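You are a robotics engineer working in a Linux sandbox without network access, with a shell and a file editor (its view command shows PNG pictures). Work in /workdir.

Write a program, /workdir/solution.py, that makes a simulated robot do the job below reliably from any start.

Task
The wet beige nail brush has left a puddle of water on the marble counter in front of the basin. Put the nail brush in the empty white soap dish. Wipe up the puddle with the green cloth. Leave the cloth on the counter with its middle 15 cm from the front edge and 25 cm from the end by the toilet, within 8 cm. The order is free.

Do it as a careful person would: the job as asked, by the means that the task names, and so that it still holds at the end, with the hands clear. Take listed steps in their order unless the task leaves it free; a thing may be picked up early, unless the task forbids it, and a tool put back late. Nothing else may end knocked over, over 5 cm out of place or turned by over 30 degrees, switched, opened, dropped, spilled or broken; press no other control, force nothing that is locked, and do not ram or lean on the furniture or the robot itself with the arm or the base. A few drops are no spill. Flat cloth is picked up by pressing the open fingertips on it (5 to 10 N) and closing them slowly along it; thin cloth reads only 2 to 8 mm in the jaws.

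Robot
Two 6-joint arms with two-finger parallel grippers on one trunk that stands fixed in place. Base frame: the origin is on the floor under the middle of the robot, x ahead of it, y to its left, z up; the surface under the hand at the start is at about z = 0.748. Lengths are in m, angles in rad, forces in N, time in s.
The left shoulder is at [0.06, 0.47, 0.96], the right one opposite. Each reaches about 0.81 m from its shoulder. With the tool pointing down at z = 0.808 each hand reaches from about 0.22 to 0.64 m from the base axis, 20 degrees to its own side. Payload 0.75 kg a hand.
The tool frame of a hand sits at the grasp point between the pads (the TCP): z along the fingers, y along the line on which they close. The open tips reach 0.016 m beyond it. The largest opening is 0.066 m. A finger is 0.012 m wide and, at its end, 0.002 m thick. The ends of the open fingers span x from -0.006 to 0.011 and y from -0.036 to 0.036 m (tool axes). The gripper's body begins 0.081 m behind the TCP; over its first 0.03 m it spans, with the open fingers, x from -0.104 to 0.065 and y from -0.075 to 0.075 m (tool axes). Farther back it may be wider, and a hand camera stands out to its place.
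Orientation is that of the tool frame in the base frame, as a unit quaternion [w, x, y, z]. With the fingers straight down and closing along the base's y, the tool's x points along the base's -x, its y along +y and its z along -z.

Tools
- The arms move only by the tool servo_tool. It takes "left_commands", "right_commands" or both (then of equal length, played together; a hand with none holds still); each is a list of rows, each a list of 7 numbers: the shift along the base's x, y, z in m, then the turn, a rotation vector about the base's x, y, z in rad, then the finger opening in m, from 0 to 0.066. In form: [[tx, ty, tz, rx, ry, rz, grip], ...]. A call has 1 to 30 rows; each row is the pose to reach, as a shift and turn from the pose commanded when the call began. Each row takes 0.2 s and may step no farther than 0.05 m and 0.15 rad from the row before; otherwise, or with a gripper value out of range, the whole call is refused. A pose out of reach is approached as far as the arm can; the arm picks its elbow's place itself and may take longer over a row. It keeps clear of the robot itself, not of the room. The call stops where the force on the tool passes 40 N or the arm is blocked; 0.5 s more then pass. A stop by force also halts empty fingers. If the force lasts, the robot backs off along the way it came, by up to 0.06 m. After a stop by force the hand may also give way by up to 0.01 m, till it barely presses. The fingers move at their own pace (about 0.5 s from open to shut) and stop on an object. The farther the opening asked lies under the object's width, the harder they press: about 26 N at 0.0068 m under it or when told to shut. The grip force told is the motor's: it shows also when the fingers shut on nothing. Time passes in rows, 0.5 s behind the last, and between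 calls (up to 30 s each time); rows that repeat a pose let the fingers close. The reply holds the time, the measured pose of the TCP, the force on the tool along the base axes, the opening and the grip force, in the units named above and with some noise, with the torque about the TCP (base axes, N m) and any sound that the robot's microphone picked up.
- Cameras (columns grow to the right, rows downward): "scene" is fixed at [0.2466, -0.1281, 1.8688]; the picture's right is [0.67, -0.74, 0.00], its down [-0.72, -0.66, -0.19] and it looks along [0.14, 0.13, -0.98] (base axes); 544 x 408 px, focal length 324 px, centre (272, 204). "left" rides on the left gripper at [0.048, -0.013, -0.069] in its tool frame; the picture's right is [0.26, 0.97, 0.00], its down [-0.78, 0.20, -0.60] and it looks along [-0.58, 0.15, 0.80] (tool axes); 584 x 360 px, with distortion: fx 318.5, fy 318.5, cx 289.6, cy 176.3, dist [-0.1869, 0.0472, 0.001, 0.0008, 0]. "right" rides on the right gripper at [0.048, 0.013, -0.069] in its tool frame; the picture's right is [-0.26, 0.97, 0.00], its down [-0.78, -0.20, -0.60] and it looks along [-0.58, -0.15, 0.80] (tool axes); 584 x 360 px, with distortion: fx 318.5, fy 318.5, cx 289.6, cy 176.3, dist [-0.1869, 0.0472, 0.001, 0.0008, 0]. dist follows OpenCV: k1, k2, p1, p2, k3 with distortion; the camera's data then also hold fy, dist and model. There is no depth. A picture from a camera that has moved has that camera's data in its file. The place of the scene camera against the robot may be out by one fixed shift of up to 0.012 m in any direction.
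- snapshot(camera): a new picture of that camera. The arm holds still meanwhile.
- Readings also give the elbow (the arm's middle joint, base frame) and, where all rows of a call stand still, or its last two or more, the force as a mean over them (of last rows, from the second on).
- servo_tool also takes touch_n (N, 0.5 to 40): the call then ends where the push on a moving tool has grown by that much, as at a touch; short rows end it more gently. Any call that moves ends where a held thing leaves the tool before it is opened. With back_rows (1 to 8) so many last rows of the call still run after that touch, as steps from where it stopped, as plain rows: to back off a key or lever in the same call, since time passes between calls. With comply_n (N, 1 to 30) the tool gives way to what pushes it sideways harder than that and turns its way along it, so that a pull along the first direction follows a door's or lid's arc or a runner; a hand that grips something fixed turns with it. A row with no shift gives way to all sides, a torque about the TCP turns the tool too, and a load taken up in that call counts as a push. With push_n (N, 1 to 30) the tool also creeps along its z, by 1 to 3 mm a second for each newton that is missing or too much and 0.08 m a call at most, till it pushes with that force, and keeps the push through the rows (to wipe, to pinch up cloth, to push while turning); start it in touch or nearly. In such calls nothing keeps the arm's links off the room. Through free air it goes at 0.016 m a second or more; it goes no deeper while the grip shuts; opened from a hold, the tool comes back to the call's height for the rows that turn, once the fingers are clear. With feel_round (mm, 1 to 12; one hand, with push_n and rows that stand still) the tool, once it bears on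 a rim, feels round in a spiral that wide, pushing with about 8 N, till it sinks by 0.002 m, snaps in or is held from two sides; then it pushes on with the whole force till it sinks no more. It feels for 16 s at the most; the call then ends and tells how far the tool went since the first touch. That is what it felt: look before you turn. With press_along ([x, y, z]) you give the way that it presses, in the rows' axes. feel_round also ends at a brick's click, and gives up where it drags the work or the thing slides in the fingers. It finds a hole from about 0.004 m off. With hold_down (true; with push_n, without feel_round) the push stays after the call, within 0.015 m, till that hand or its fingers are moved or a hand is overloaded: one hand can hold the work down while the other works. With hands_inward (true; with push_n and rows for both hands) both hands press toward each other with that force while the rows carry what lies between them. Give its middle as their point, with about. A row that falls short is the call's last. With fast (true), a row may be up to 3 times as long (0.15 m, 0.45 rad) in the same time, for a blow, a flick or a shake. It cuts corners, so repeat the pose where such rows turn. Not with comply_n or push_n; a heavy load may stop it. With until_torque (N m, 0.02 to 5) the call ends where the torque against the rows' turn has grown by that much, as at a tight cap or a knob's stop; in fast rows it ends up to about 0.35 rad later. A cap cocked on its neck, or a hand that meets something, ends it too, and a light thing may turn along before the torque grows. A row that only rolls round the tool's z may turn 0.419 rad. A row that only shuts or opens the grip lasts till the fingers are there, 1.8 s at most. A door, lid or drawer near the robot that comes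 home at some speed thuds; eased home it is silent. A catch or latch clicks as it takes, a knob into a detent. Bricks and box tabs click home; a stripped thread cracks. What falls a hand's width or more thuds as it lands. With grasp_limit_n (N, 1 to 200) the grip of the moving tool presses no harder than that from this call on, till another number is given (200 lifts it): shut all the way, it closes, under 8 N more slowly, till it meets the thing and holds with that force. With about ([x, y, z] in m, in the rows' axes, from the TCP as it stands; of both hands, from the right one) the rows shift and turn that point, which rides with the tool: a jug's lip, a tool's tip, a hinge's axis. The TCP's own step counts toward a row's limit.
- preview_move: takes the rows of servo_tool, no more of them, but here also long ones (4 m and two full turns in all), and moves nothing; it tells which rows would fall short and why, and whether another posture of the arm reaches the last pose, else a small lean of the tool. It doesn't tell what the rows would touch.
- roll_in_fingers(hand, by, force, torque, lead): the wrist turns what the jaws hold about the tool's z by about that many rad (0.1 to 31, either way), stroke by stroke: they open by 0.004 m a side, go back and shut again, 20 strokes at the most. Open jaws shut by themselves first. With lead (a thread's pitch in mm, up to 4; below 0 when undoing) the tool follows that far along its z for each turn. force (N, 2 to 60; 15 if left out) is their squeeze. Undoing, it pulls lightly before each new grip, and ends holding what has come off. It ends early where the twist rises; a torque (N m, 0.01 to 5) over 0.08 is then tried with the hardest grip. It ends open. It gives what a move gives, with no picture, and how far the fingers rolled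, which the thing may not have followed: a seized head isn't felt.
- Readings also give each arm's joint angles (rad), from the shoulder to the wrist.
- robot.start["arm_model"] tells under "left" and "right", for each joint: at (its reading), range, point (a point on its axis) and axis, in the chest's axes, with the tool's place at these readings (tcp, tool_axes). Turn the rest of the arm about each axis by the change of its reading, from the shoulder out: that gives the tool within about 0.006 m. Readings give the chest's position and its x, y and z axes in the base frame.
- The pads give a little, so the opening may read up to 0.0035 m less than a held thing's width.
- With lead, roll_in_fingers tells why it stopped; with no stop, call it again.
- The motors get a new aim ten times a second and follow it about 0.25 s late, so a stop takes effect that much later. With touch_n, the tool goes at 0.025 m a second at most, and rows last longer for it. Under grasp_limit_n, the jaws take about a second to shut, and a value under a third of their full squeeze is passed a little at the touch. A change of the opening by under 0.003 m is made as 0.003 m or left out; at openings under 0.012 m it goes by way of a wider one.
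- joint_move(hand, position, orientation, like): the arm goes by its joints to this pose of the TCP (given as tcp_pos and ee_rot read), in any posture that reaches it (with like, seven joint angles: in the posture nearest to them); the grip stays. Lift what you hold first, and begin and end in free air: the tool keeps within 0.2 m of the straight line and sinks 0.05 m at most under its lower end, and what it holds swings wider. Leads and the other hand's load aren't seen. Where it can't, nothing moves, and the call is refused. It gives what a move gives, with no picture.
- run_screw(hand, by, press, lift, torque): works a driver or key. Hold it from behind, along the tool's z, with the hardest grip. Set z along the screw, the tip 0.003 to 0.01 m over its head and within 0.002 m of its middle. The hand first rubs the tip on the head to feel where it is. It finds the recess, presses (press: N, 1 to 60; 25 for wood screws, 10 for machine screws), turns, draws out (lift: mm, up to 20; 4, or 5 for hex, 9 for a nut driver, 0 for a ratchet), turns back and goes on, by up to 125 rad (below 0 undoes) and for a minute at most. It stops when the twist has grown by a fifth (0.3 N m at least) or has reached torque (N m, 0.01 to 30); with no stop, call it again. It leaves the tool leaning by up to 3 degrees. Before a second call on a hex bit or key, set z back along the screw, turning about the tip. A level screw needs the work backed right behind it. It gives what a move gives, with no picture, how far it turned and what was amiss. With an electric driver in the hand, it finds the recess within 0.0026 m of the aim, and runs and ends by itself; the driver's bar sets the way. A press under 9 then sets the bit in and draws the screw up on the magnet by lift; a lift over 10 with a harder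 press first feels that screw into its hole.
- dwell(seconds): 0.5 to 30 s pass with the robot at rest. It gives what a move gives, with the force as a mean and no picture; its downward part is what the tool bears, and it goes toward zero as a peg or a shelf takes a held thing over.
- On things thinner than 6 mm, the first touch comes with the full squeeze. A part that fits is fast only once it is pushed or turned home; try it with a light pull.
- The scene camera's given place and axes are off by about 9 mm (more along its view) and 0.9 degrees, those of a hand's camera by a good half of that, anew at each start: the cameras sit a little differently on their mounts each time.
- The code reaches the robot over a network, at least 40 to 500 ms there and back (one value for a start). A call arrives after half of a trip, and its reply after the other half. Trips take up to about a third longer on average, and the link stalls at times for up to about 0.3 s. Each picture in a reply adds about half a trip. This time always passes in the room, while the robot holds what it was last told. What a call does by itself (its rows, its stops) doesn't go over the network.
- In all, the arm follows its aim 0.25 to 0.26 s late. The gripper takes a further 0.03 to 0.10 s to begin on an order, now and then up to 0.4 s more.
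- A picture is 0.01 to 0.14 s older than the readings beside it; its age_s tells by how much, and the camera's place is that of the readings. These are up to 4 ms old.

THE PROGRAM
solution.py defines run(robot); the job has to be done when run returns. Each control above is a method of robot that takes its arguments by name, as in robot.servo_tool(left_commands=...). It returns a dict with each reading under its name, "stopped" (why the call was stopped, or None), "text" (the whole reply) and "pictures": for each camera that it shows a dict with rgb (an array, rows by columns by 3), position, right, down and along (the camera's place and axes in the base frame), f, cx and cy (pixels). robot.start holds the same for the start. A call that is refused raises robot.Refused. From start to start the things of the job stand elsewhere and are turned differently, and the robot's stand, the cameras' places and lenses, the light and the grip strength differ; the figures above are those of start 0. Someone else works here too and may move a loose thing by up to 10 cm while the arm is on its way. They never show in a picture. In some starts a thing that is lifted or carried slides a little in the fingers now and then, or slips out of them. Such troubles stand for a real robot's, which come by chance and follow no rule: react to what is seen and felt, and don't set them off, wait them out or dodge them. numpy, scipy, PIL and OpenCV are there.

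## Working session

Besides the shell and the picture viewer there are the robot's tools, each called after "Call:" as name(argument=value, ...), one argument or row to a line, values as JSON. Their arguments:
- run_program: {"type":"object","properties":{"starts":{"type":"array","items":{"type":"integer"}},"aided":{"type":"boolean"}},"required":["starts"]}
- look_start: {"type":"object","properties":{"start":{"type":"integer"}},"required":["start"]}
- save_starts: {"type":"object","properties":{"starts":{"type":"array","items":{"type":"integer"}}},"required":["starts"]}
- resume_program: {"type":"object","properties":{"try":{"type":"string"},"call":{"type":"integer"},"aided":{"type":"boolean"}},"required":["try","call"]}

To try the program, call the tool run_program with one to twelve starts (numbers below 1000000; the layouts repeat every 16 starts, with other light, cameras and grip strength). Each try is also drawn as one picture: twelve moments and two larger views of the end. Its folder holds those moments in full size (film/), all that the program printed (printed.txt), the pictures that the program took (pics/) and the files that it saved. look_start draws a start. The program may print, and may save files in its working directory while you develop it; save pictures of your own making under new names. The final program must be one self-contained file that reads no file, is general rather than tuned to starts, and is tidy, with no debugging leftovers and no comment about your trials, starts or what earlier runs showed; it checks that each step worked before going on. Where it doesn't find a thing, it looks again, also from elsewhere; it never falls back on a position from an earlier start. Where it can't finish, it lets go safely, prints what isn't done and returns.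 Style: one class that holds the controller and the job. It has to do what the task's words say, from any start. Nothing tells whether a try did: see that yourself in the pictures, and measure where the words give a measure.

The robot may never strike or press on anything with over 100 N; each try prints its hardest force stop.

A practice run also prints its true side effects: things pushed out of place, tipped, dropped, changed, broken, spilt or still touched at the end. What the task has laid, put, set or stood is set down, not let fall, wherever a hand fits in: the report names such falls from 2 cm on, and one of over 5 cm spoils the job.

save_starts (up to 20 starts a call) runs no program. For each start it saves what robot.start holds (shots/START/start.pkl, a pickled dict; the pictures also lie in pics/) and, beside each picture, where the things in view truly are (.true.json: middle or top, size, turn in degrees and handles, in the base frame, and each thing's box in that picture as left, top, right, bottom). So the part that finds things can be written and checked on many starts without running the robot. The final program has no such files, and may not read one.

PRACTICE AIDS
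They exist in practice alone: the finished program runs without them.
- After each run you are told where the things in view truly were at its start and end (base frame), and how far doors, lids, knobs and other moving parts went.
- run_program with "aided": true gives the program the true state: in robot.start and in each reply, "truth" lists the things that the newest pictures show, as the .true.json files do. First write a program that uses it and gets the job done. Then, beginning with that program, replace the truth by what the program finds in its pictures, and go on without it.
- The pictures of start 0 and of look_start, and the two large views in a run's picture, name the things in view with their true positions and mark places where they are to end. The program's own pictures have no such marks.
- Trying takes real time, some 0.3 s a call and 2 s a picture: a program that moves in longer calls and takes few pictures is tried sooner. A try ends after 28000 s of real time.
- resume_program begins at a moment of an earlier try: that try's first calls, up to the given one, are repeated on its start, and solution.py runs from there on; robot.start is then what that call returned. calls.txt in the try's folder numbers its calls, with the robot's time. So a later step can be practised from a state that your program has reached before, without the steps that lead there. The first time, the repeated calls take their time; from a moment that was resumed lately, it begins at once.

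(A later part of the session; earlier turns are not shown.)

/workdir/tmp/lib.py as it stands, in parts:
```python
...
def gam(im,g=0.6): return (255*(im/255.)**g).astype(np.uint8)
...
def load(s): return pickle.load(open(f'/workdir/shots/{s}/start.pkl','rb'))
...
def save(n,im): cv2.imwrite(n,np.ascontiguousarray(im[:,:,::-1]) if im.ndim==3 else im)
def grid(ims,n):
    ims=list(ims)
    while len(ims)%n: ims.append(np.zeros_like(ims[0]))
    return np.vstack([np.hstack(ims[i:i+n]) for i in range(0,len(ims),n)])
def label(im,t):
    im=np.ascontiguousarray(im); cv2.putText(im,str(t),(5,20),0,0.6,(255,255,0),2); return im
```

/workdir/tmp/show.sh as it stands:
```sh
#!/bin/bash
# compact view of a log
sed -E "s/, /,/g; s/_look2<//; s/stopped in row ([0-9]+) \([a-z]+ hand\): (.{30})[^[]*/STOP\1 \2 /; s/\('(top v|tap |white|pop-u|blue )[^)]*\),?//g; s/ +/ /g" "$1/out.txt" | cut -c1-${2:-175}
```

View /workdir/tmp/v.png

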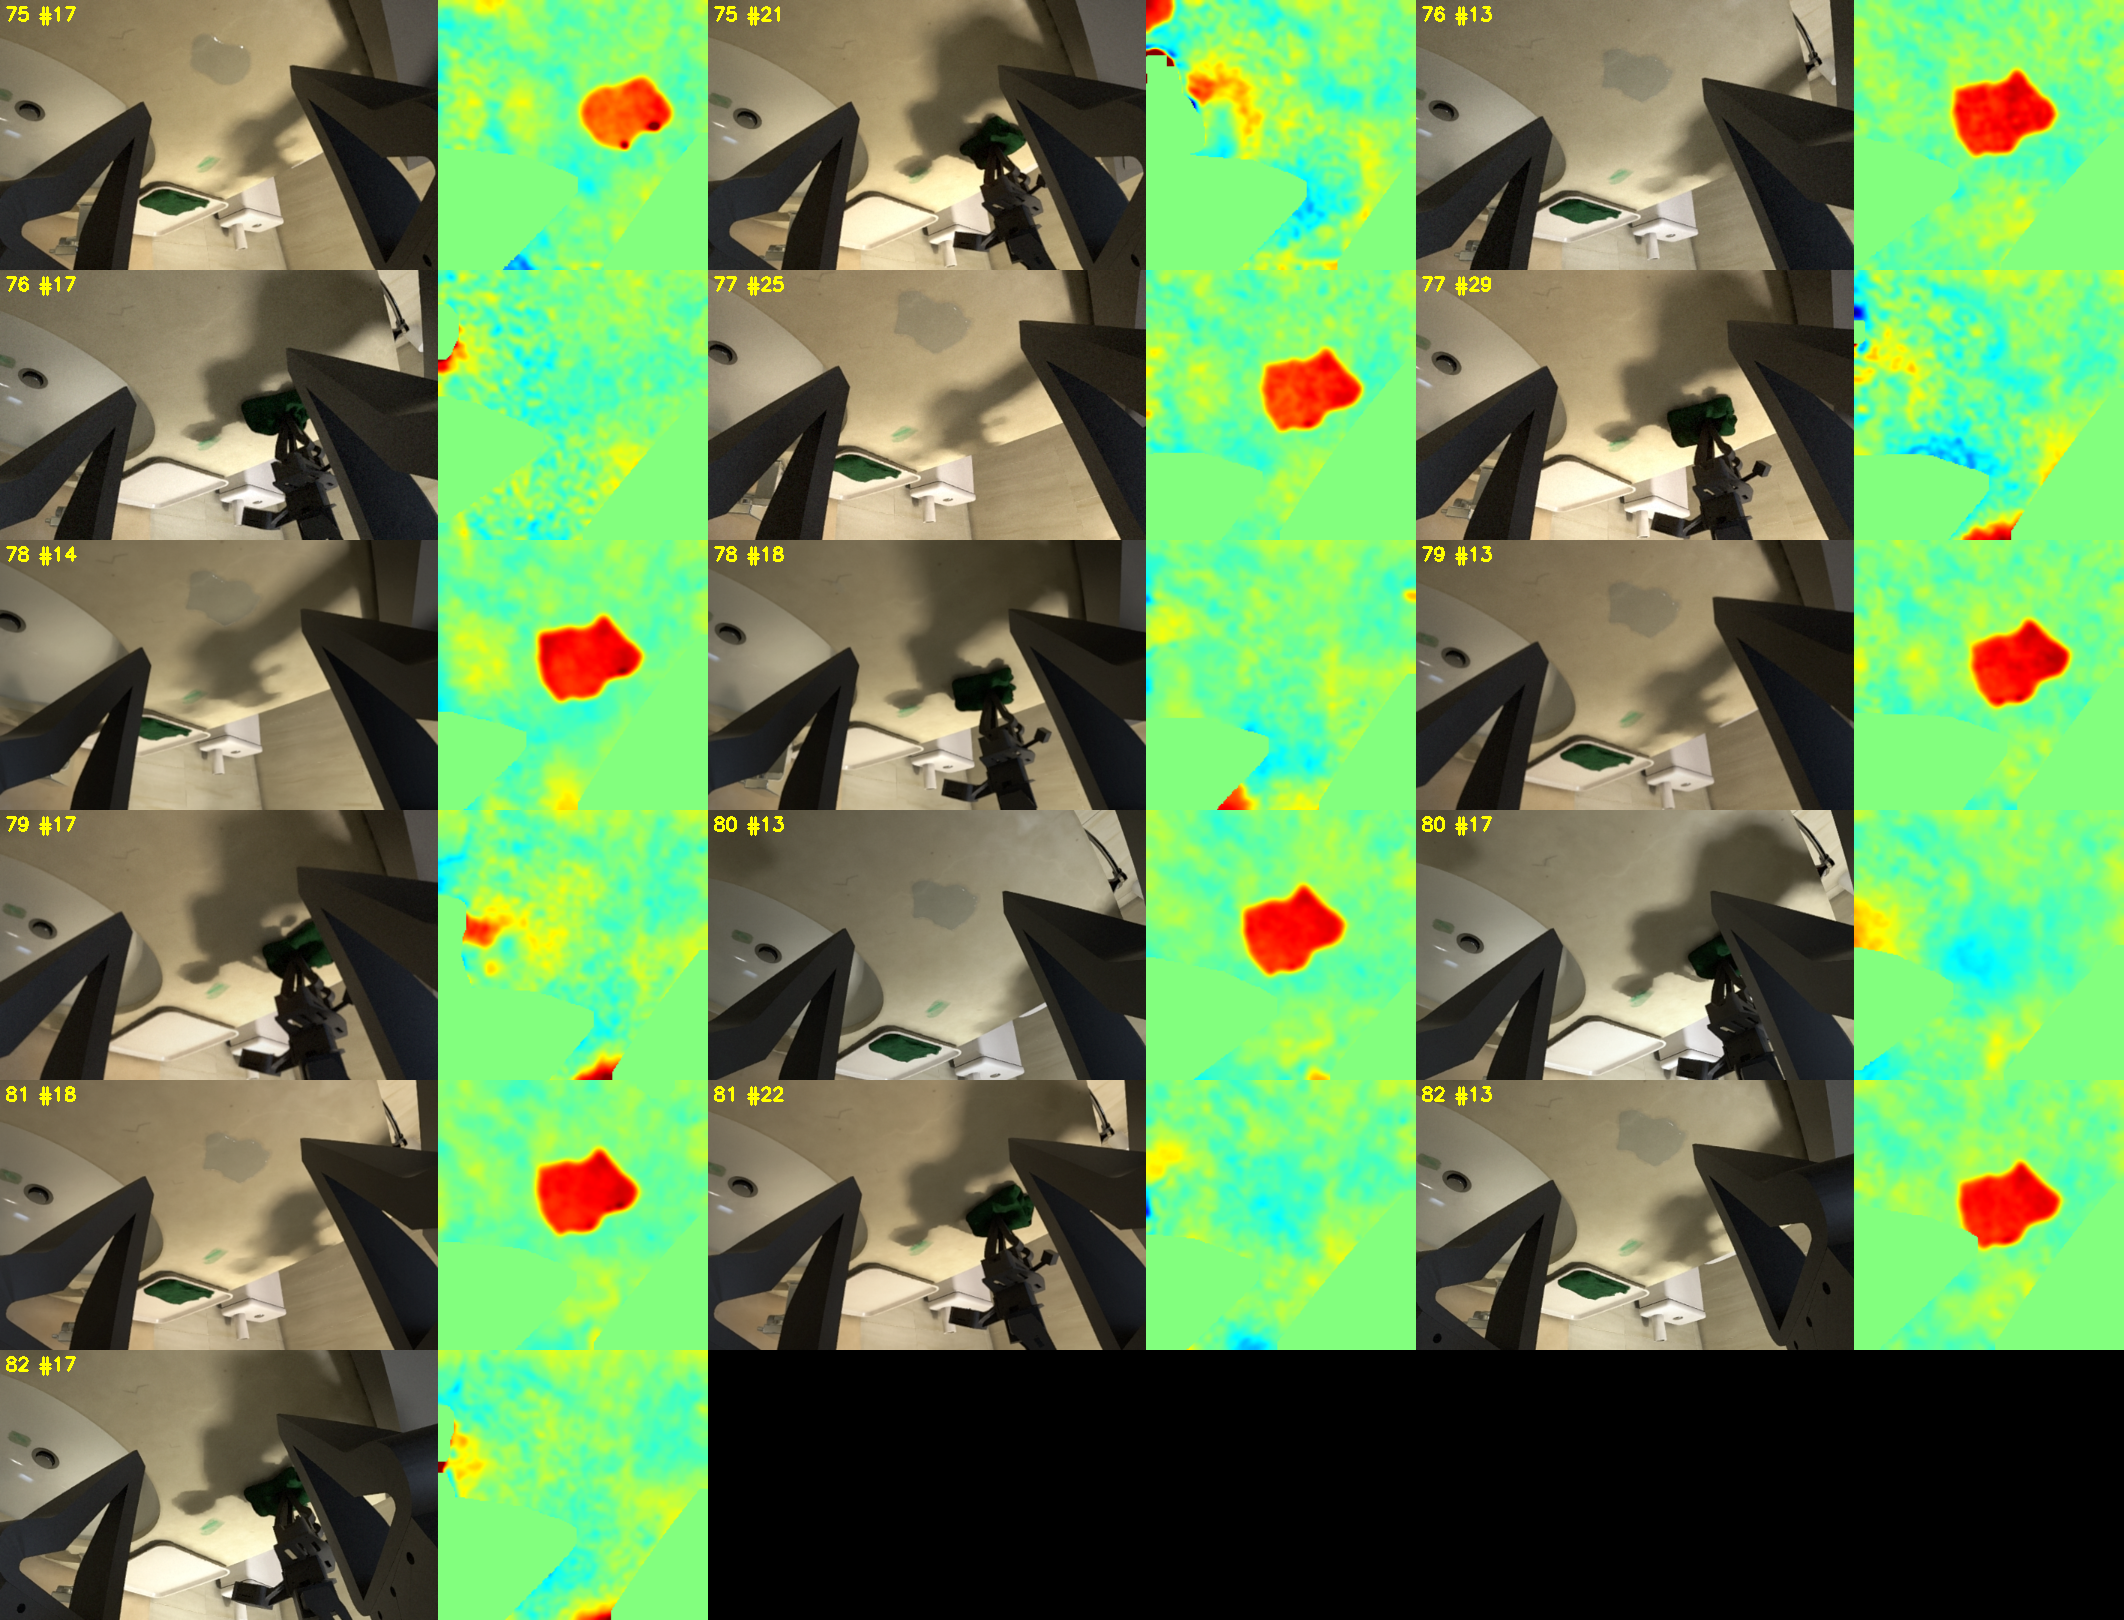

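```bash
cd /workdir/tmp && echo 77; ./show.sh ../runs/016_start77 170 | sed -n 8,100p; echo 82; ./show.sh ../runs/016_start82 170 | grep -B3 -A4 STOP; grep "force on the tool" ../runs/016_start82/out.txt
```

```text
77
 6 snap right #2 [take_brush<stow_brush<run] [('nail ',[0.236,-0.161,0.765],-51.0,0),('green',[0.638,0.372,0.76],None,None),('soap ',[0.276,-0.432,0.76],-145.0,0)]
 brush [0.239,-0.168] -52 shown 0.79 sight 1.00
 7 12.8 r n5 d[-0.027,0.03,-0.069] -> [0.2547,-0.1754,0.8204] [127,0,0] F[2.0,2.0,6.0] gap 0.0659 [move<travel<take_brush] 1s
 8 13.7 r n1 d[-0.006,-0.005,-0.002] -> [0.2485,-0.1807,0.8153] [127,0,0] F[4.0,3.0,4.0] gap 0.0659 [move<travel<take_brush] 1s
 9 snap right #3 [take_brush<stow_brush<run] [('nail ',[0.24,-0.214,0.765],-52.0,0),('green',[0.638,0.372,0.76],None,None),('soap ',[0.276,-0.432,0.76],-145.0,0)]
 brush [0.241,-0.22] -57 shown 0.34 sight 0.42
 10 15.3 r n3 d[0.0,0.0,0.043] -> [0.2442,-0.1857,0.8458] [127,0,2] F[0.0,-1.0,-10.0] gap 0.0659 [move<rise<travel] 1s
 11 16.4 r n1 d[0.004,0.005,0.012] -> [0.2471,-0.1808,0.8585] [127,0,0] F[0.0,3.0,-9.0] gap 0.0659 [move<rise<travel] 1s
 12 17.6 r n3 d[0.03,-0.095,0.023] -> [0.2812,-0.2678,0.8878] [123,0,-1] F[10.0,9.0,-5.0] gap 0.0659 [move<travel<take_brush] 1s
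 13 snap right #4 [take_brush<stow_brush<run] [('nail ',[0.24,-0.214,0.765],-52.0,0),('green',[0.638,0.372,0.76],None,None),('soap ',[0.276,-0.432,0.76],-145.0,0)]
 brush [0.243,-0.221] -52 shown 0.77 sight 1.00
 14 19.7 r n5 d[-0.033,0.04,-0.075] -> [0.2491,-0.2308,0.823] [126,2,-1] F[3.0,1.0,7.0] gap 0.0659 [move<travel<take_brush] 1s
 15 20.6 r n1 d[-0.001,0.003,-0.005] -> [0.2448,-0.2306,0.8149] [127,2,0] F[-8.0,-9.0,2.0] gap 0.0659 [move<travel<take_brush] 1s
 16 snap right #5 [take_brush<stow_brush<run] [('nail ',[0.24,-0.214,0.765],-52.0,0),('green',[0.638,0.372,0.76],None,None),('soap ',[0.276,-0.432,0.76],-145.0,0)]
 brush [0.242,-0.219] -52 shown 0.67 sight 0.86
 17 23.1 r n5 d[0.0,0.0,-0.037] -> [0.2482,-0.2258,0.7813] [126,2,0] F[3.0,2.0,8.0] gap 0.0659 [move<take_brush<stow_brush] 2s
 18 24.0 r n1 d[-0.003,-0.005,-0.003] -> [0.2449,-0.2293,0.7779] [127,2,0] F[2.0,2.0,5.0] gap 0.0659 [move<take_brush<stow_brush] 1s
 19 snap right #6 [take_brush<stow_brush<run] [('nail ',[0.24,-0.214,0.765],-52.0,0),('green',[0.638,0.372,0.76],None,None),('soap ',[0.276,-0.432,0.76],-145.0,0)]
 brush [0.242,-0.218] -52 shown 0.63 sight 0.86
 20 25.6 r n1 d[0.0,0.0,0.0] -> [0.2444,-0.2302,0.7773] [127,2,0] F[3.0,3.0,8.0] gap 0.0353 inhand [16.0,-1.0,-12.0] tilt 0 [set_grip<lift_brush<take_brush] 1s
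 21 26.9 r n3 d[0.0,0.0,0.049] -> [0.2379,-0.2374,0.812] [127,2,2] F[-0.0,-0.0,-11.0] gap 0.0353 inhand [15.0,-0.0,-12.0] tilt 2 [move<rise<lift_brush] 1s
 22 27.8 r n1 d[0.007,0.007,0.014] -> [0.2445,-0.2299,0.8261] [127,2,0] F[-0.0,-1.0,-12.0] gap 0.0353 inhand [15.0,-1.0,-12.0] tilt 0 [move<rise<lift_brush] 1s
 23 snap right #7 [side_view<put_in_dish<stow_brush] [('nail ',[0.236,-0.217,0.814],-53.0,0),('green',[0.638,0.372,0.76],None,None),('soap ',[0.276,-0.432,0.76],-145.0,0)
 24 31.3 r n12 d[0.012,-0.199,-0.012] -> [0.26,-0.4217,0.8227] [35,2,-2] F[11.0,3.0,-8.0] gap 0.0353 inhand [13.0,-0.0,-13.0] tilt 2 [move<carry<put_in_dish] 3s
 25 32.1 r n1 d[-0.003,-0.007,0.003] -> [0.2578,-0.4283,0.8251] [35,2,0] F[12.0,3.0,-10.0] gap 0.0353 inhand [13.0,-1.0,-12.0] tilt 1 [move<carry<put_in_dish] 1s
 26 snap right #8 [dish_from_beside<put_in_dish<stow_brush] [('nail ',[0.269,-0.421,0.813],-145.0,1),('green',[0.638,0.372,0.76],None,None),('soap ',[0.276,-0.432,0.76],-
 dish [0.27,-0.434] 36 shown 0.16 sight 0.17
 27 snap scene #9 [dish_from_beside<put_in_dish<stow_brush] [('nail ',[0.269,-0.421,0.813],-145.0,1),('green',[0.638,0.372,0.76],None,None),('soap ',[0.276,-0.432,0.76],-
 dish [0.286,-0.423] 32 shown 0.60 sight 1.00
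 28 37.0 r n18 d[0.001,0.448,0.012] -> [0.2578,0.0145,0.8341] [0,3,-1] F[-7.0,-20.0,1.0] gap 0.0353 inhand [11.0,2.0,-11.0] tilt 1 [move<carry<hover] 5s
 29 38.5 r n4 d[0.001,0.006,-0.039] -> [0.258,0.0215,0.7967] [0,2,0] F[-8.0,-17.0,2.0] gap 0.0353 inhand [11.0,4.0,-12.0] tilt 0 [move<hover<lay_brush] 2s
 30 41.2 r n10 d[0.0,0.0,0.0] -> [0.2599,0.0251,0.7762] [0,2,0] F[-3.0,-8.0,13.0] gap 0.0349 inhand [10.0,4.0,-11.0] tilt 1 [press_down<set_down<lay_brush] 3s
 31 43.9 r n10 d[0.0,0.0,0.0] -> [0.26,0.0253,0.7761] [0,2,0] F[-3.0,-4.0,13.0] gap 0.0349 inhand [10.0,4.0,-11.0] tilt 1 [press_down<set_down<lay_brush] 3s
 32 45.4 r n1 d[0.0,0.0,0.0] -> [0.2597,0.0255,0.7761] [0,2,0] F[-0.0,1.0,1.0] gap 0.0529 [set_grip<let_go<set_down] 1s
 33 46.6 r n3 d[0.0,0.0,0.04] -> [0.2563,0.016,0.7849] [0,2,-2] F[2.0,5.0,-8.0] gap 0.0529 [move<rise<let_go] 1s
 34 47.7 r n2 d[0.003,0.009,0.031] -> [0.2607,0.0258,0.8141] [0,2,0] F[-1.0,-1.0,-8.0] gap 0.0529 [move<rise<let_go] 1s
 35 48.8 r n1 d[0.0,0.0,0.0] -> [0.261,0.0265,0.8152] [0,2,0] F[2.0,7.0,-7.0] gap 0.0659 [set_grip<let_go<set_down] 1s
 36 50.1 r n3 d[0.0,0.0,0.043] -> [0.2621,0.0296,0.856] [0,2,0] F[0.0,0.0,-9.0] gap 0.0659 [move<rise<travel] 1s
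 37 54.3 r n18 d[0.038,-0.67,0.122] -> [0.3016,-0.6288,1.0068] [0,1,3] F[-9.0,7.0,-7.0] gap 0.0659 [move<travel<park] 3s
 38 55.2 r n1 d[-0.002,-0.011,-0.007] -> [0.3008,-0.6435,1.0043] [0,0,0] F[1.0,-2.0,7.0] gap 0.0659 [move<travel<park] 1s
 39 snap scene #10 [search<find_brush_and_dish<stow_brush] [('nail ',[0.27,0.027,0.765],-179.0,0),('green',[0.638,0.372,0.76],None,None),('soap ',[0.276,-0.432,0.76],-145
 dish [0.286,-0.422] 35 shown 0.81 sight 1.00
 40 snap scene #11 [search<find_brush_and_dish<stow_brush] [('nail ',[0.27,0.027,0.765],-179.0,0),('green',[0.638,0.372,0.76],None,None),('soap ',[0.276,-0.432,0.76],-145
 brush [0.279,0.039] 4 shown 0.48 sight 1.00
 41 60.2 r n18 d[-0.072,0.679,-0.091] -> [0.2316,0.0281,0.9047] [4,0,-1] F[-7.0,-22.0,-3.0] gap 0.0659 [move<travel<take_brush] 3s
 42 snap right #12 [take_brush<stow_brush<run] [('nail ',[0.27,0.027,0.765],-179.0,0),('green',[0.638,0.372,0.76],None,None),('soap ',[0.276,-0.432,0.76],-145.0,0)]
 brush [0.268,0.022] 0 shown 0.86 sight 1.00
 43 62.2 r n5 d[0.036,-0.006,-0.087] -> [0.2636,0.0275,0.8232] [0,0,0] F[1.0,3.0,5.0] gap 0.0659 [move<travel<take_brush] 1s
 44 63.1 r n1 d[0.004,-0.005,-0.005] -> [0.2695,0.0219,0.8174] [0,0,0] F[2.0,4.0,6.0] gap 0.0659 [move<travel<take_brush] 1s
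 45 snap right #13 [take_brush<stow_brush<run] [('nail ',[0.27,0.027,0.765],-179.0,0),('green',[0.638,0.372,0.76],None,None),('soap ',[0.276,-0.432,0.76],-145.0,0)]
 brush [0.27,0.023] 0 shown 0.64 sight 0.75
 46 65.7 r n5 d[0.0,0.0,-0.039] -> [0.2695,0.0212,0.7785] [0,0,0] F[3.0,4.0,6.0] gap 0.0659 [move<take_brush<stow_brush] 2s
 47 snap right #14 [take_brush<stow_brush<run] [('nail ',[0.27,0.027,0.765],-179.0,0),('green',[0.638,0.372,0.76],None,None),('soap ',[0.276,-0.432,0.76],-145.0,0)]
 brush [0.271,0.023] 0 shown 0.66 sight 0.81
 48 67.2 r n1 d[0.0,0.0,0.0] -> [0.2697,0.021,0.7772] [0,0,0] F[4.0,11.0,8.0] gap 0.0349 inhand [0.0,4.0,-12.0] tilt 1 [set_grip<lift_brush<take_brush] 1s
 49 68.5 r n3 d[0.0,0.0,0.049] -> [0.2658,0.0125,0.7974] [0,-1,-2] F[-1.0,-2.0,-9.0] gap 0.0349 inhand [1.0,3.0,-12.0] tilt 2 [move<rise<lift_brush] 1s
 50 69.5 r n2 d[0.004,0.008,0.029] -> [0.2694,0.0222,0.8244] [0,0,0] F[-1.0,-1.0,-9.0] gap 0.0349 inhand [2.0,3.0,-12.0] tilt 1 [move<rise<lift_brush] 1s
 51 snap right #15 [side_view<put_in_dish<stow_brush] [('nail ',[0.271,0.025,0.813],-178.0,1),('green',[0.638,0.372,0.76],None,None),('soap ',[0.276,-0.432,0.76],-145.0,0
 52 73.3 r n14 d[0.016,-0.345,-0.023] -> [0.2836,-0.3148,0.8266] [35,0,3] F[12.0,8.0,-6.0] gap 0.0349 inhand [3.0,2.0,-14.0] tilt 3 [move<carry<put_in_dish] 3s
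 53 74.2 r n1 d[0.001,-0.008,-0.001] -> [0.2866,-0.325,0.8259] [35,0,0] F[12.0,6.0,-7.0] gap 0.0349 inhand [4.0,2.0,-13.0] tilt 1 [move<carry<put_in_dish] 1s
 54 snap right #16 [dish_from_beside<put_in_dish<stow_brush] [('nail ',[0.289,-0.321,0.813],-143.0,1),('green',[0.638,0.372,0.76],None,None),('soap ',[0.276,-0.432,0.76],
 dish [0.269,-0.433] 29 shown 0.21 sight 0.22
 55 76.1 r n5 d[-0.007,-0.11,-0.003] -> [0.2804,-0.4309,0.8257] [29,0,0] F[13.0,3.0,-7.0] gap 0.0349 inhand [3.0,0.0,-14.0] tilt 1 [move<carry<hover] 2s
 56 77.2 r n2 d[-0.001,-0.004,-0.016] -> [0.2831,-0.4346,0.8159] [29,1,0] F[2.0,2.0,8.0] gap 0.0349 inhand [3.0,-0.0,-13.0] tilt 2 [move<hover<put_in_dish] 1s
 57 78.0 r n1 d[-0.004,-0.0,-0.007] -> [0.2786,-0.4363,0.809] [29,0,0] F[0.0,-1.0,8.0] gap 0.0349 inhand [4.0,0.0,-14.0] tilt 1 [move<hover<put_in_dish] 1s
 58 snap right #17 [dish_below<put_in_dish<stow_brush] [('nail ',[0.281,-0.434,0.795],-149.0,1),('green',[0.638,0.372,0.76],None,None),('soap ',[0.276,-0.432,0.76],-145.0
 dish [0.272,-0.434] 33 shown 0.11 sight 0.11
 59 81.0 r n10 d[0.0,0.0,0.0] -> [0.2789,-0.4358,0.7923] [29,0,0] F[2.0,-0.0,8.0] gap 0.0349 inhand [4.0,0.0,-13.0] tilt 1 [press_down<set_down<put_in_dish] 3s
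 60 83.6 r n10 d[0.0,0.0,0.0] -> [0.2794,-0.4361,0.7877] [29,0,0] F[0.0,-1.0,13.0] gap 0.0349 inhand [3.0,1.0,-14.0] tilt 0 [press_down<set_down<put_in_dish] 3s
 61 86.3 r n10 d[0.0,0.0,0.0] -> [0.2795,-0.4361,0.7877] [29,0,0] F[-0.0,-0.0,18.0] gap 0.0349 inhand [3.0,1.0,-14.0] tilt 0 [press_down<set_down<put_in_dish] 3s
 62 88.2 r n1 d[0.0,0.0,0.0] -> [0.2795,-0.4361,0.7877] [29,0,0] F[1.0,0.0,1.0] gap 0.0529 [set_grip<let_go<set_down] 2s
 63 89.5 r n3 d[0.0,0.0,0.04] -> [0.2702,-0.4378,0.8171] [29,-1,0] F[-1.0,0.0,-13.0] gap 0.0529 [move<rise<let_go] 1s
 64 90.5 r n1 d[0.009,0.002,0.011] -> [0.2795,-0.436,0.8285] [29,0,0] F[4.0,-1.0,-10.0] gap 0.0529 [move<rise<let_go] 1s
 65 92.0 r n1 d[0.0,0.0,0.0] -> [0.2802,-0.4358,0.8295] [29,0,0] F[-0.0,0.0,2.0] gap 0.0659 [set_grip<let_go<set_down] 1s
 66 93.0 r n2 d[0.0,0.0,0.028] -> [0.2804,-0.4357,0.8559] [29,0,0] F[1.0,-0.0,-11.0] gap 0.0659 [move<rise<travel] 1s
 67 94.1 r n2 d[-0.035,-0.015,0.032] -> [0.2539,-0.4487,0.8922] [35,0,0] F[13.0,3.0,-3.0] gap 0.0659 [move<travel<look_at] 1s
 68 snap right #18 [look_at<settle_brush<stow_brush] [('nail ',[0.282,-0.434,0.774],-149.0,0),('green',[0.638,0.372,0.76],None,None),('soap ',[0.276,-0.432,0.76],-145.0,0
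 brush [0.28,-0.436] 29 shown 0.92 sight 1.00
 dish [0.271,-0.434] 32 shown 0.59 sight 0.64
 dish [0.28,-0.436] 29 shown 0.92 sight 1.00
 dish [0.278,-0.437] 29 shown 0.79 sight 0.89
 dish [0.274,-0.439] 29 shown 0.73 sight 0.83
 dish [0.271,-0.441] 29 shown 0.70 sight 0.81
 lies_in -> 1.0
 69 96.3 r n6 d[0.046,-0.191,0.109] -> [0.2978,-0.636,0.9995] [0,0,0] F[-8.0,6.0,-6.0] gap 0.0659 [move<travel<park] 1s
 70 100.0 l n15 d[0.084,-0.163,-0.037] -> [0.3807,0.3601,0.9632] [113,1,0] F[-12.0,5.0,-3.0] gap 0.0659 [move<travel<look_at] 3s
 71 snap left #19 [look_at<measure_counter<run] [('nail ',[0.282,-0.434,0.774],-149.0,0),('green',[0.638,0.372,0.76],None,None),('soap ',[0.276,-0.432,0.76],-145.0,0),]
 locate_corner -> [nan,0.502]
 72 101.9 l n4 d[-0.001,0.005,-0.005] -> [0.383,0.3611,0.9575] [137,0,0] F[7.0,-3.0,5.0] gap 0.0659 [move<travel<look_at] 1s
 73 snap left #20 [look_at<measure_counter<run] [('nail ',[0.282,-0.434,0.774],-149.0,0),('green',[0.638,0.372,0.76],None,None),('soap ',[0.276,-0.432,0.76],-145.0,0),]
 locate_corner -> [0.168,0.506]
 74 103.4 l n2 d[-0.005,0.053,0.013] -> [0.379,0.4121,0.9646] [126,0,0] F[14.0,-4.0,-0.0] gap 0.0659 [move<travel<look_at] 1s
 75 snap left #21 [look_at<measure_counter<run] [('nail ',[0.282,-0.434,0.774],-149.0,0),('green',[0.638,0.372,0.76],None,None),('soap ',[0.276,-0.432,0.76],-145.0,0),]
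82
 brush [0.337,0.024] -13 shown 0.74 sight 0.86
 9 16.3 r n6 d[0.0,0.0,-0.043] -> [0.3374,0.0281,0.7819] [-12,0,0] F[3.0,5.0,5.0] gap 0.0661 [move<take_brush<stow_brush] 2s
 10 17.2 r n1 d[-0.002,-0.003,-0.004] -> [0.3338,0.0243,0.7739] [-13,0,0] F[0.0,1.0,4.0] gap 0.0661 [move<take_brush<stow_brush] 1s
 11 18.5 r n1 d[0.001,0.0,0.004] -> [0.3333,0.0225,0.7751] [-13,0,0] F[-5.0,-9.0,0.0] gap 0.0661 STOP1 the force on the tool changed [move<take_brush<stow_brush] 1s
 12 snap right #4 [take_brush<stow_brush<run] [('nail ',[0.341,0.023,0.765],164.0,0),('green',[0.638,0.372,0.76],None,None),('soap ',[0.385,-0.219,0.76],85.0,0),]
 brush [0.337,0.024] -13 shown 0.79 sight 0.94
 13 20.5 r n1 d[0.0,0.0,0.0] -> [0.3345,0.0232,0.779] [-12,0,0] F[-13.0,-21.0,2.0] gap 0.0350 inhand [7.0,-1.0,-12.0] tilt 0 [set_grip<lift_brush<take_brush] 2s
 14 21.8 r n3 d[0.0,0.0,0.047] -> [0.3317,0.0182,0.8034] [-13,0,-3] F[-1.0,-0.0,-9.0] gap 0.0350 inhand [8.0,-1.0,-11.0] tilt 2 [move<rise<lift_brush] 1s
 11  18.5 r n1  d[0.001, 0.0, 0.004] -> [0.3333, 0.0225, 0.7751] [-13, 0, 0] F[-5.0, -9.0, 0.0] gap 0.0661  stopped in row 1 (right hand): the force on the tool changed by as much as was asked; the commanded pose now l  [move<take_brush<stow_brush] 1s
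```

```bash
cd /workdir/tmp && echo 75; ./show.sh ../runs/016_start75 150 | sed -n 3,112p | grep -v -E "let_go|rise<"
```

```text
75
 3 snap scene #0 [search<find_brush_and_dish<stow_brush] [('nail ',[0.295,0.073,0.765],163.0,0),('green',[0.638,0.372,0.76],None,None),('soap ',[0.249
 dish [0.257,-0.111] 5 shown 0.92 sight 1.00
 4 snap scene #1 [search<find_brush_and_dish<stow_brush] [('nail ',[0.295,0.073,0.765],163.0,0),('green',[0.638,0.372,0.76],None,None),('soap ',[0.249
 brush [0.306,0.073] -15 shown 0.55 sight 1.00
 5 10.8 r n18 d[-0.044,0.703,-0.107] -> [0.2529,0.0591,0.8904] [-15,0,6] F[-8.0,-24.0,-2.0] gap 0.0660 [move<travel<take_brush] 3s
 6 snap right #2 [take_brush<stow_brush<run] [('nail ',[0.295,0.073,0.765],163.0,0),('green',[0.638,0.372,0.76],None,None),('soap ',[0.249,-0.108,0.76
 brush [0.305,0.061] -14 shown 0.84 sight 1.00
 7 12.9 r n5 d[0.052,0.002,-0.076] -> [0.3047,0.0616,0.8148] [-14,5,3] F[-12.0,-28.0,0.0] gap 0.0660 [move<travel<take_brush] 1s
 8 snap right #3 [take_brush<stow_brush<run] [('nail ',[0.295,0.073,0.765],163.0,0),('green',[0.638,0.372,0.76],None,None),('soap ',[0.249,-0.108,0.76
 brush [0.301,0.064] -14 shown 0.68 sight 0.81
 9 15.7 r n5 d[0.0,0.0,-0.037] -> [0.3073,0.0637,0.7835] [-14,5,3] F[3.0,7.0,5.0] gap 0.0660 [move<take_brush<stow_brush] 2s
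 10 16.6 r n1 d[-0.003,-0.002,-0.005] -> [0.3061,0.0618,0.7766] [-14,5,3] F[1.0,2.0,4.0] gap 0.0660 [move<take_brush<stow_brush] 1s
 11 snap right #4 [take_brush<stow_brush<run] [('nail ',[0.295,0.073,0.765],163.0,0),('green',[0.638,0.372,0.76],None,None),('soap ',[0.249,-0.108,0.7
 brush [0.298,0.067] -13 shown 0.65 sight 0.81
 12 18.2 r n1 d[0.0,0.0,0.0] -> [0.3056,0.0621,0.7761] [-14,5,3] F[-8.0,-19.0,3.0] gap 0.0353 inhand [-13.0,6.0,-10.0] tilt 3 [set_grip<lift_brush<tak
 15 snap right #5 [side_view<put_in_dish<stow_brush] [('nail ',[0.294,0.072,0.815],162.0,3),('green',[0.638,0.372,0.76],None,None),('soap ',[0.249,-0.
 16 22.6 r n4 d[-0.02,-0.074,-0.008] -> [0.2872,-0.0059,0.8312] [5,4,1] F[9.0,21.0,-4.0] gap 0.0352 inhand [-11.0,8.0,-10.0] tilt 3 [move<carry<put_in
 17 snap right #6 [dish_from_beside<put_in_dish<stow_brush] [('nail ',[0.275,0.001,0.821],-179.0,3),('green',[0.638,0.372,0.76],None,None),('soap ',[0
 dish [0.27,-0.122] 0 shown 0.36 sight 0.44
 18 24.5 r n5 d[0.004,-0.117,-0.009] -> [0.2884,-0.1214,0.8336] [0,5,0] F[8.0,15.0,-4.0] gap 0.0352 inhand [-10.0,6.0,-13.0] tilt 3 [move<carry<hover]
 19 25.8 r n3 d[0.002,-0.002,-0.025] -> [0.2933,-0.121,0.8205] [0,6,1] F[2.0,3.0,6.0] gap 0.0352 inhand [-10.0,7.0,-12.0] tilt 5 [move<hover<put_in_di
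 20 26.9 r n2 d[-0.002,-0.002,-0.012] -> [0.29,-0.1272,0.8051] [0,5,0] F[-7.0,-10.0,3.0] gap 0.0352 inhand [-10.0,7.0,-13.0] tilt 3 [move<hover<put_in
 21 27.8 r n1 d[0.001,0.004,0.003] -> [0.291,-0.1251,0.8058] [0,5,0] F[-6.0,-14.0,1.0] gap 0.0352 inhand [-10.0,7.0,-13.0] tilt 3 [move<hover<put_in_d
 22 snap right #7 [dish_below<put_in_dish<stow_brush] [('nail ',[0.281,-0.118,0.793],174.0,3),('green',[0.638,0.372,0.76],None,None),('soap ',[0.249,-
 dish [0.278,-0.12] 3 shown 0.15 sight 0.17
 23 30.8 r n10 d[0.0,0.0,0.0] -> [0.2924,-0.1228,0.7987] [0,5,0] F[-6.0,-10.0,11.0] gap 0.0352 inhand [-9.0,7.0,-13.0] tilt 8 [press_down<set_down<put
 24 33.5 r n10 d[0.0,0.0,0.0] -> [0.2924,-0.122,0.7974] [0,5,0] F[-4.0,-7.0,10.0] gap 0.0351 inhand [-10.0,7.0,-12.0] tilt 11 [press_down<set_down<put
 30 40.5 r n3 d[-0.085,0.005,0.023] -> [0.2155,-0.1101,0.8889] [5,0,0] F[7.0,15.0,-3.0] gap 0.0660 [move<travel<look_at] 1s
 31 snap right #8 [look_at<settle_brush<stow_brush] [('nail ',[0.28,-0.112,0.782],178.0,16),('green',[0.638,0.372,0.76],None,None),('soap ',[0.249,-0.
 brush [0.287,-0.123] 1 shown 0.76 sight 1.00
 dish [0.261,-0.123] 13 shown 0.62 sight 0.89
 dish [0.287,-0.123] 1 shown 0.76 sight 1.00
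 dish [0.29,-0.123] 1 shown 0.75 sight 1.00
 dish [0.294,-0.123] 1 shown 0.77 sight 1.00
 dish [0.297,-0.123] 1 shown 0.86 sight 1.00
 lies_in -> 0.0
 32 41.8 r n1 d[0.022,-0.014,0.013] -> [0.2291,-0.1264,0.8974] [2,0,0] F[-1.0,-2.0,-10.0] gap 0.0660 [move<travel<take_brush] 1s
 33 snap right #9 [take_brush<settle_brush<stow_brush] [('nail ',[0.28,-0.112,0.782],178.0,16),('green',[0.638,0.372,0.76],None,None),('soap ',[0.249,
 brush [0.285,-0.124] 3 shown 0.77 sight 1.00
 34 43.9 r n5 d[0.056,0.002,-0.079] -> [0.2852,-0.1247,0.8313] [2,0,1] F[-9.0,-12.0,2.0] gap 0.0660 [move<travel<take_brush] 1s
 35 46.2 r n5 d[0.0,0.0,-0.039] -> [0.2906,-0.12,0.7956] [2,0,2] F[2.0,4.0,6.0] gap 0.0660 [move<take_brush<settle_brush] 1s
 36 47.3 r n2 d[-0.005,-0.005,-0.004] -> [0.2867,-0.1263,0.79] [1,0,1] F[3.0,4.0,4.0] gap 0.0660 [move<take_brush<settle_brush] 1s
 37 48.9 r n1 d[0.0,0.0,0.0] -> [0.2856,-0.1275,0.7897] [1,0,1] F[4.0,3.0,5.0] gap 0.0351 inhand [-6.0,8.0,-7.0] tilt 18 [set_grip<lift_brush<take_bru
 40 52.4 r n2 d[-0.025,0.003,0.0] -> [0.2652,-0.1205,0.8319] [12,0,1] F[10.0,14.0,-4.0] gap 0.0351 inhand [-6.0,9.0,-6.0] tilt 19 [move<carry<hover] 1
 41 53.7 r n3 d[-0.006,-0.003,-0.024] -> [0.2609,-0.1202,0.8223] [13,1,1] F[3.0,3.0,6.0] gap 0.0351 inhand [-6.0,9.0,-6.0] tilt 20 [move<hover<lay_bru
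 42 54.8 r n2 d[-0.001,-0.004,-0.015] -> [0.2591,-0.1235,0.8074] [12,0,0] F[-0.0,1.0,4.0] gap 0.0351 inhand [-6.0,9.0,-6.0] tilt 19 [move<hover<lay_br
 43 57.5 r n10 d[0.0,0.0,0.0] -> [0.2624,-0.1222,0.7878] [12,0,0] F[4.0,1.0,8.0] gap 0.0350 inhand [-6.0,9.0,-7.0] tilt 12 [press_down<set_down<lay_br
 44 60.2 r n10 d[0.0,0.0,0.0] -> [0.2625,-0.122,0.7855] [12,0,0] F[3.0,-0.0,11.0] gap 0.0350 inhand [-6.0,8.0,-6.0] tilt 10 [press_down<set_down<lay_b
 50 67.1 r n2 d[-0.049,-0.014,0.026] -> [0.2176,-0.1292,0.8889] [12,0,0] F[7.0,13.0,-3.0] gap 0.0660 [move<travel<look_at] 1s
 51 snap right #10 [look_at<settle_brush<stow_brush] [('nail ',[0.255,-0.113,0.774],-171.0,0),('green',[0.638,0.372,0.76],None,None),('soap ',[0.244,-
 brush [0.265,-0.126] 14 shown 0.92 sight 1.00
 dish [0.249,-0.126] 10 shown 0.57 sight 0.78
 dish [0.265,-0.126] 14 shown 0.92 sight 1.00
 dish [0.265,-0.126] 14 shown 0.84 sight 1.00
 dish [0.26,-0.128] 14 shown 0.77 sight 1.00
 dish [0.273,-0.124] 14 shown 0.71 sight 1.00
 lies_in -> 0.0
 52 68.5 r n1 d[-0.001,-0.009,0.013] -> [0.2136,-0.137,0.9027] [14,0,0] F[6.0,14.0,-4.0] gap 0.0660 [move<travel<take_brush] 1s
 53 snap right #11 [take_brush<settle_brush<stow_brush] [('nail ',[0.255,-0.113,0.774],-171.0,0),('green',[0.638,0.372,0.76],None,None),('soap ',[0.24
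 brush [0.262,-0.128] 13 shown 0.91 sight 1.00
 54 70.5 r n5 d[0.048,0.009,-0.071] -> [0.2599,-0.1331,0.8398] [13,0,0] F[-7.0,-12.0,3.0] gap 0.0660 [move<travel<take_brush] 1s
 55 71.5 r n1 d[0.002,0.005,-0.008] -> [0.2627,-0.1288,0.8308] [12,0,0] F[-7.0,-12.0,2.0] gap 0.0660 [move<travel<take_brush] 1s
 56 73.8 r n5 d[0.0,0.0,-0.039] -> [0.2658,-0.1237,0.796] [12,0,0] F[2.0,5.0,6.0] gap 0.0660 [move<take_brush<settle_brush] 2s
 57 74.8 r n1 d[-0.003,-0.005,-0.004] -> [0.2636,-0.1283,0.7911] [12,0,0] F[2.0,3.0,5.0] gap 0.0660 [move<take_brush<settle_brush] 1s
 58 76.4 r n1 d[0.0,0.0,0.0] -> [0.2629,-0.1285,0.7901] [12,0,0] F[5.0,7.0,6.0] gap 0.0350 inhand [-7.0,9.0,-14.0] tilt 4 [set_grip<lift_brush<take_br
 61 79.4 r n1 d[-0.016,0.001,0.0] -> [0.2505,-0.1232,0.8297] [10,0,0] F[9.0,14.0,-5.0] gap 0.0350 inhand [-9.0,10.0,-13.0] tilt 5 [move<carry<hover] 1
 62 80.7 r n3 d[-0.004,-0.005,-0.022] -> [0.2481,-0.1251,0.8221] [9,1,1] F[2.0,4.0,5.0] gap 0.0350 inhand [-9.0,10.0,-13.0] tilt 6 [move<hover<lay_bru
 63 81.8 r n2 d[-0.001,-0.003,-0.014] -> [0.2443,-0.131,0.8048] [9,0,0] F[-6.0,-13.0,2.0] gap 0.0350 inhand [-9.0,10.0,-14.0] tilt 4 [move<hover<lay_b
 64 82.8 r n1 d[0.002,0.003,0.003] -> [0.2452,-0.1299,0.8052] [10,0,0] F[-7.0,-10.0,1.0] gap 0.0350 inhand [-9.0,10.0,-14.0] tilt 4 [move<hover<lay_br
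 65 83.7 r n1 d[0.002,0.002,0.003] -> [0.2472,-0.1261,0.8078] [10,0,0] F[-5.0,-11.0,-1.0] gap 0.0350 inhand [-9.0,10.0,-14.0] tilt 4 [move<hover<lay_b
 66 86.4 r n10 d[0.0,0.0,0.0] -> [0.2509,-0.1215,0.7889] [9,0,0] F[-1.0,-2.0,17.0] gap 0.0350 inhand [-8.0,10.0,-13.0] tilt 5 [press_down<set_down<lay
 67 89.1 r n10 d[0.0,0.0,0.0] -> [0.2508,-0.1214,0.7888] [9,0,0] F[-1.0,2.0,12.0] gap 0.0350 inhand [-8.0,10.0,-13.0] tilt 4 [press_down<set_down<lay_
 73 96.0 r n2 d[-0.05,-0.013,0.024] -> [0.2073,-0.1279,0.8869] [9,0,1] F[6.0,14.0,-4.0] gap 0.0660 [move<travel<look_at] 1s
 74 snap right #12 [look_at<settle_brush<stow_brush] [('nail ',[0.241,-0.113,0.774],-173.0,0),('green',[0.638,0.372,0.76],None,None),('soap ',[0.249,-
 brush [0.251,-0.126] 10 shown 0.95 sight 1.00
 dish [0.259,-0.128] 4 shown 0.72 sight 0.92
 dish [0.251,-0.126] 10 shown 0.95 sight 1.00
 dish [0.251,-0.126] 10 shown 0.90 sight 1.00
 dish [0.246,-0.127] 10 shown 0.77 sight 1.00
 dish [0.26,-0.124] 10 shown 0.72 sight 1.00
 lies_in -> 1.0
 75 99.9 r n14 d[0.093,-0.512,0.111] -> [0.2954,-0.6329,1.0085] [0,0,1] F[-10.0,8.0,-7.0] gap 0.0660 [move<travel<park] 3s
 76 103.7 l n15 d[0.087,-0.161,-0.039] -> [0.3799,0.3603,0.9626] [114,1,0] F[-12.0,5.0,-2.0] gap 0.0660 [move<travel<look_at] 3s
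 77 snap left #13 [look_at<measure_counter<run] [('nail ',[0.241,-0.113,0.774],-173.0,0),('green',[0.638,0.372,0.76],None,None),('soap ',[0.249,-0.114
 locate_corner -> [0.178,0.502]
 78 105.6 l n4 d[-0.0,0.005,-0.005] -> [0.3868,0.362,0.9595] [137,0,0] F[6.0,-1.0,6.0] gap 0.0660 [move<travel<look_at] 1s
 79 snap left #14 [look_at<measure_counter<run] [('nail ',[0.241,-0.113,0.774],-173.0,0),('green',[0.638,0.372,0.76],None,None),('soap ',[0.249,-0.114
 locate_corner -> [0.178,0.502]
 80 107.2 l n2 d[-0.009,0.053,0.013] -> [0.3784,0.414,0.9652] [126,0,0] F[15.0,-3.0,1.0] gap 0.0660 [move<travel<look_at] 1s
```

```bash
cd /workdir/tmp && for d in ../runs/01[3456]_*; do s=${d##*start}; echo "L$((s%16)) s$s $(grep -A1 'snap right.*dish_from_beside' $d/out.txt | grep -E '^ +dish' | sed -E 's/.*shown ([0-9.]+) sight ([0-9.]+)/\1\/\2/' | tr '\n' ' ') | $(grep lies_in $d/out.txt | sed 's/.*-> //' | tr '\n' ' ')"; done | sort -V
```

```text
L0 s64 0.34/0.36  | 1.0 
L0 s80 0.42/0.44  | 1.0 
L1 s65 0.36/0.39  | 0.0 1.0 
L1 s81 0.21/0.22  | 0.0 1.0 
L2 s66 0.42/0.47  | 1.0 
L2 s82 0.41/0.42  | 1.0 
L3 s67 0.35/0.39  | 1.0 
L4 s68 0.36/0.36  | 1.0 
L5 s69 0.38/0.39  | 0.0 1.0 
L6 s70 0.35/0.39  | 1.0 
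L7 s55 0.46/0.47  | 1.0 
L7 s71 0.55/0.56  | 1.0 
L8 s56 0.49/0.50  | 1.0 
L8 s72 0.29/0.31  | 0.0 1.0 
L9 s57 0.28/0.31  | 1.0 
L9 s73 0.28/0.31  | 1.0 
L10 s58 0.29/0.31 0.47/0.50 0.45/0.47  | 1.0 
L10 s74 0.39/0.42  | 1.0 
L11 s59 0.30/0.39 0.35/0.50  | 0.0 1.0 
L11 s75 0.36/0.44  | 0.0 0.0 1.0 
L12 s60 0.35/0.36  | 0.0 1.0 
L12 s76 0.24/0.25  | 1.0 
L13 s61 0.32/0.33  | 0.0 0.0 1.0 
L13 s77 0.16/0.17 0.21/0.22  | 1.0 
L14 s62 0.05/0.06 0.34/0.36  | 1.0 
L14 s78 0.44/0.47  | 1.0 
L15 s63 0.43/0.50  | 1.0 
L15 s79 0.35/0.36  | 1.0 
```

```bash
cd /workdir/tmp && cat > v77.py <<'E'
from lib import *
import sys,glob; sys.path.insert(0,'..'); import core as C
ims=[]
for d,idx in (('016_start77',(8,9,16,17)),('016_start75',(6,7))):
    log=pickle.load(open(f'../runs/{d}/log.pkl','rb'))
    for i in idx:
        c,p,last,T,who=log[i]
        im=gam(p['rgb'],0.8).copy(); im[p['free']==0]=(im[p['free']==0]*0.6+np.array([60,0,0])).astype(np.uint8)
        ims.append(label(cv2.resize(im,(584,360)),'%s #%d'%(d[-2:],i)))
save('v.png',grid(ims,2))
E
python v77.py
```

```text
(no output)
```

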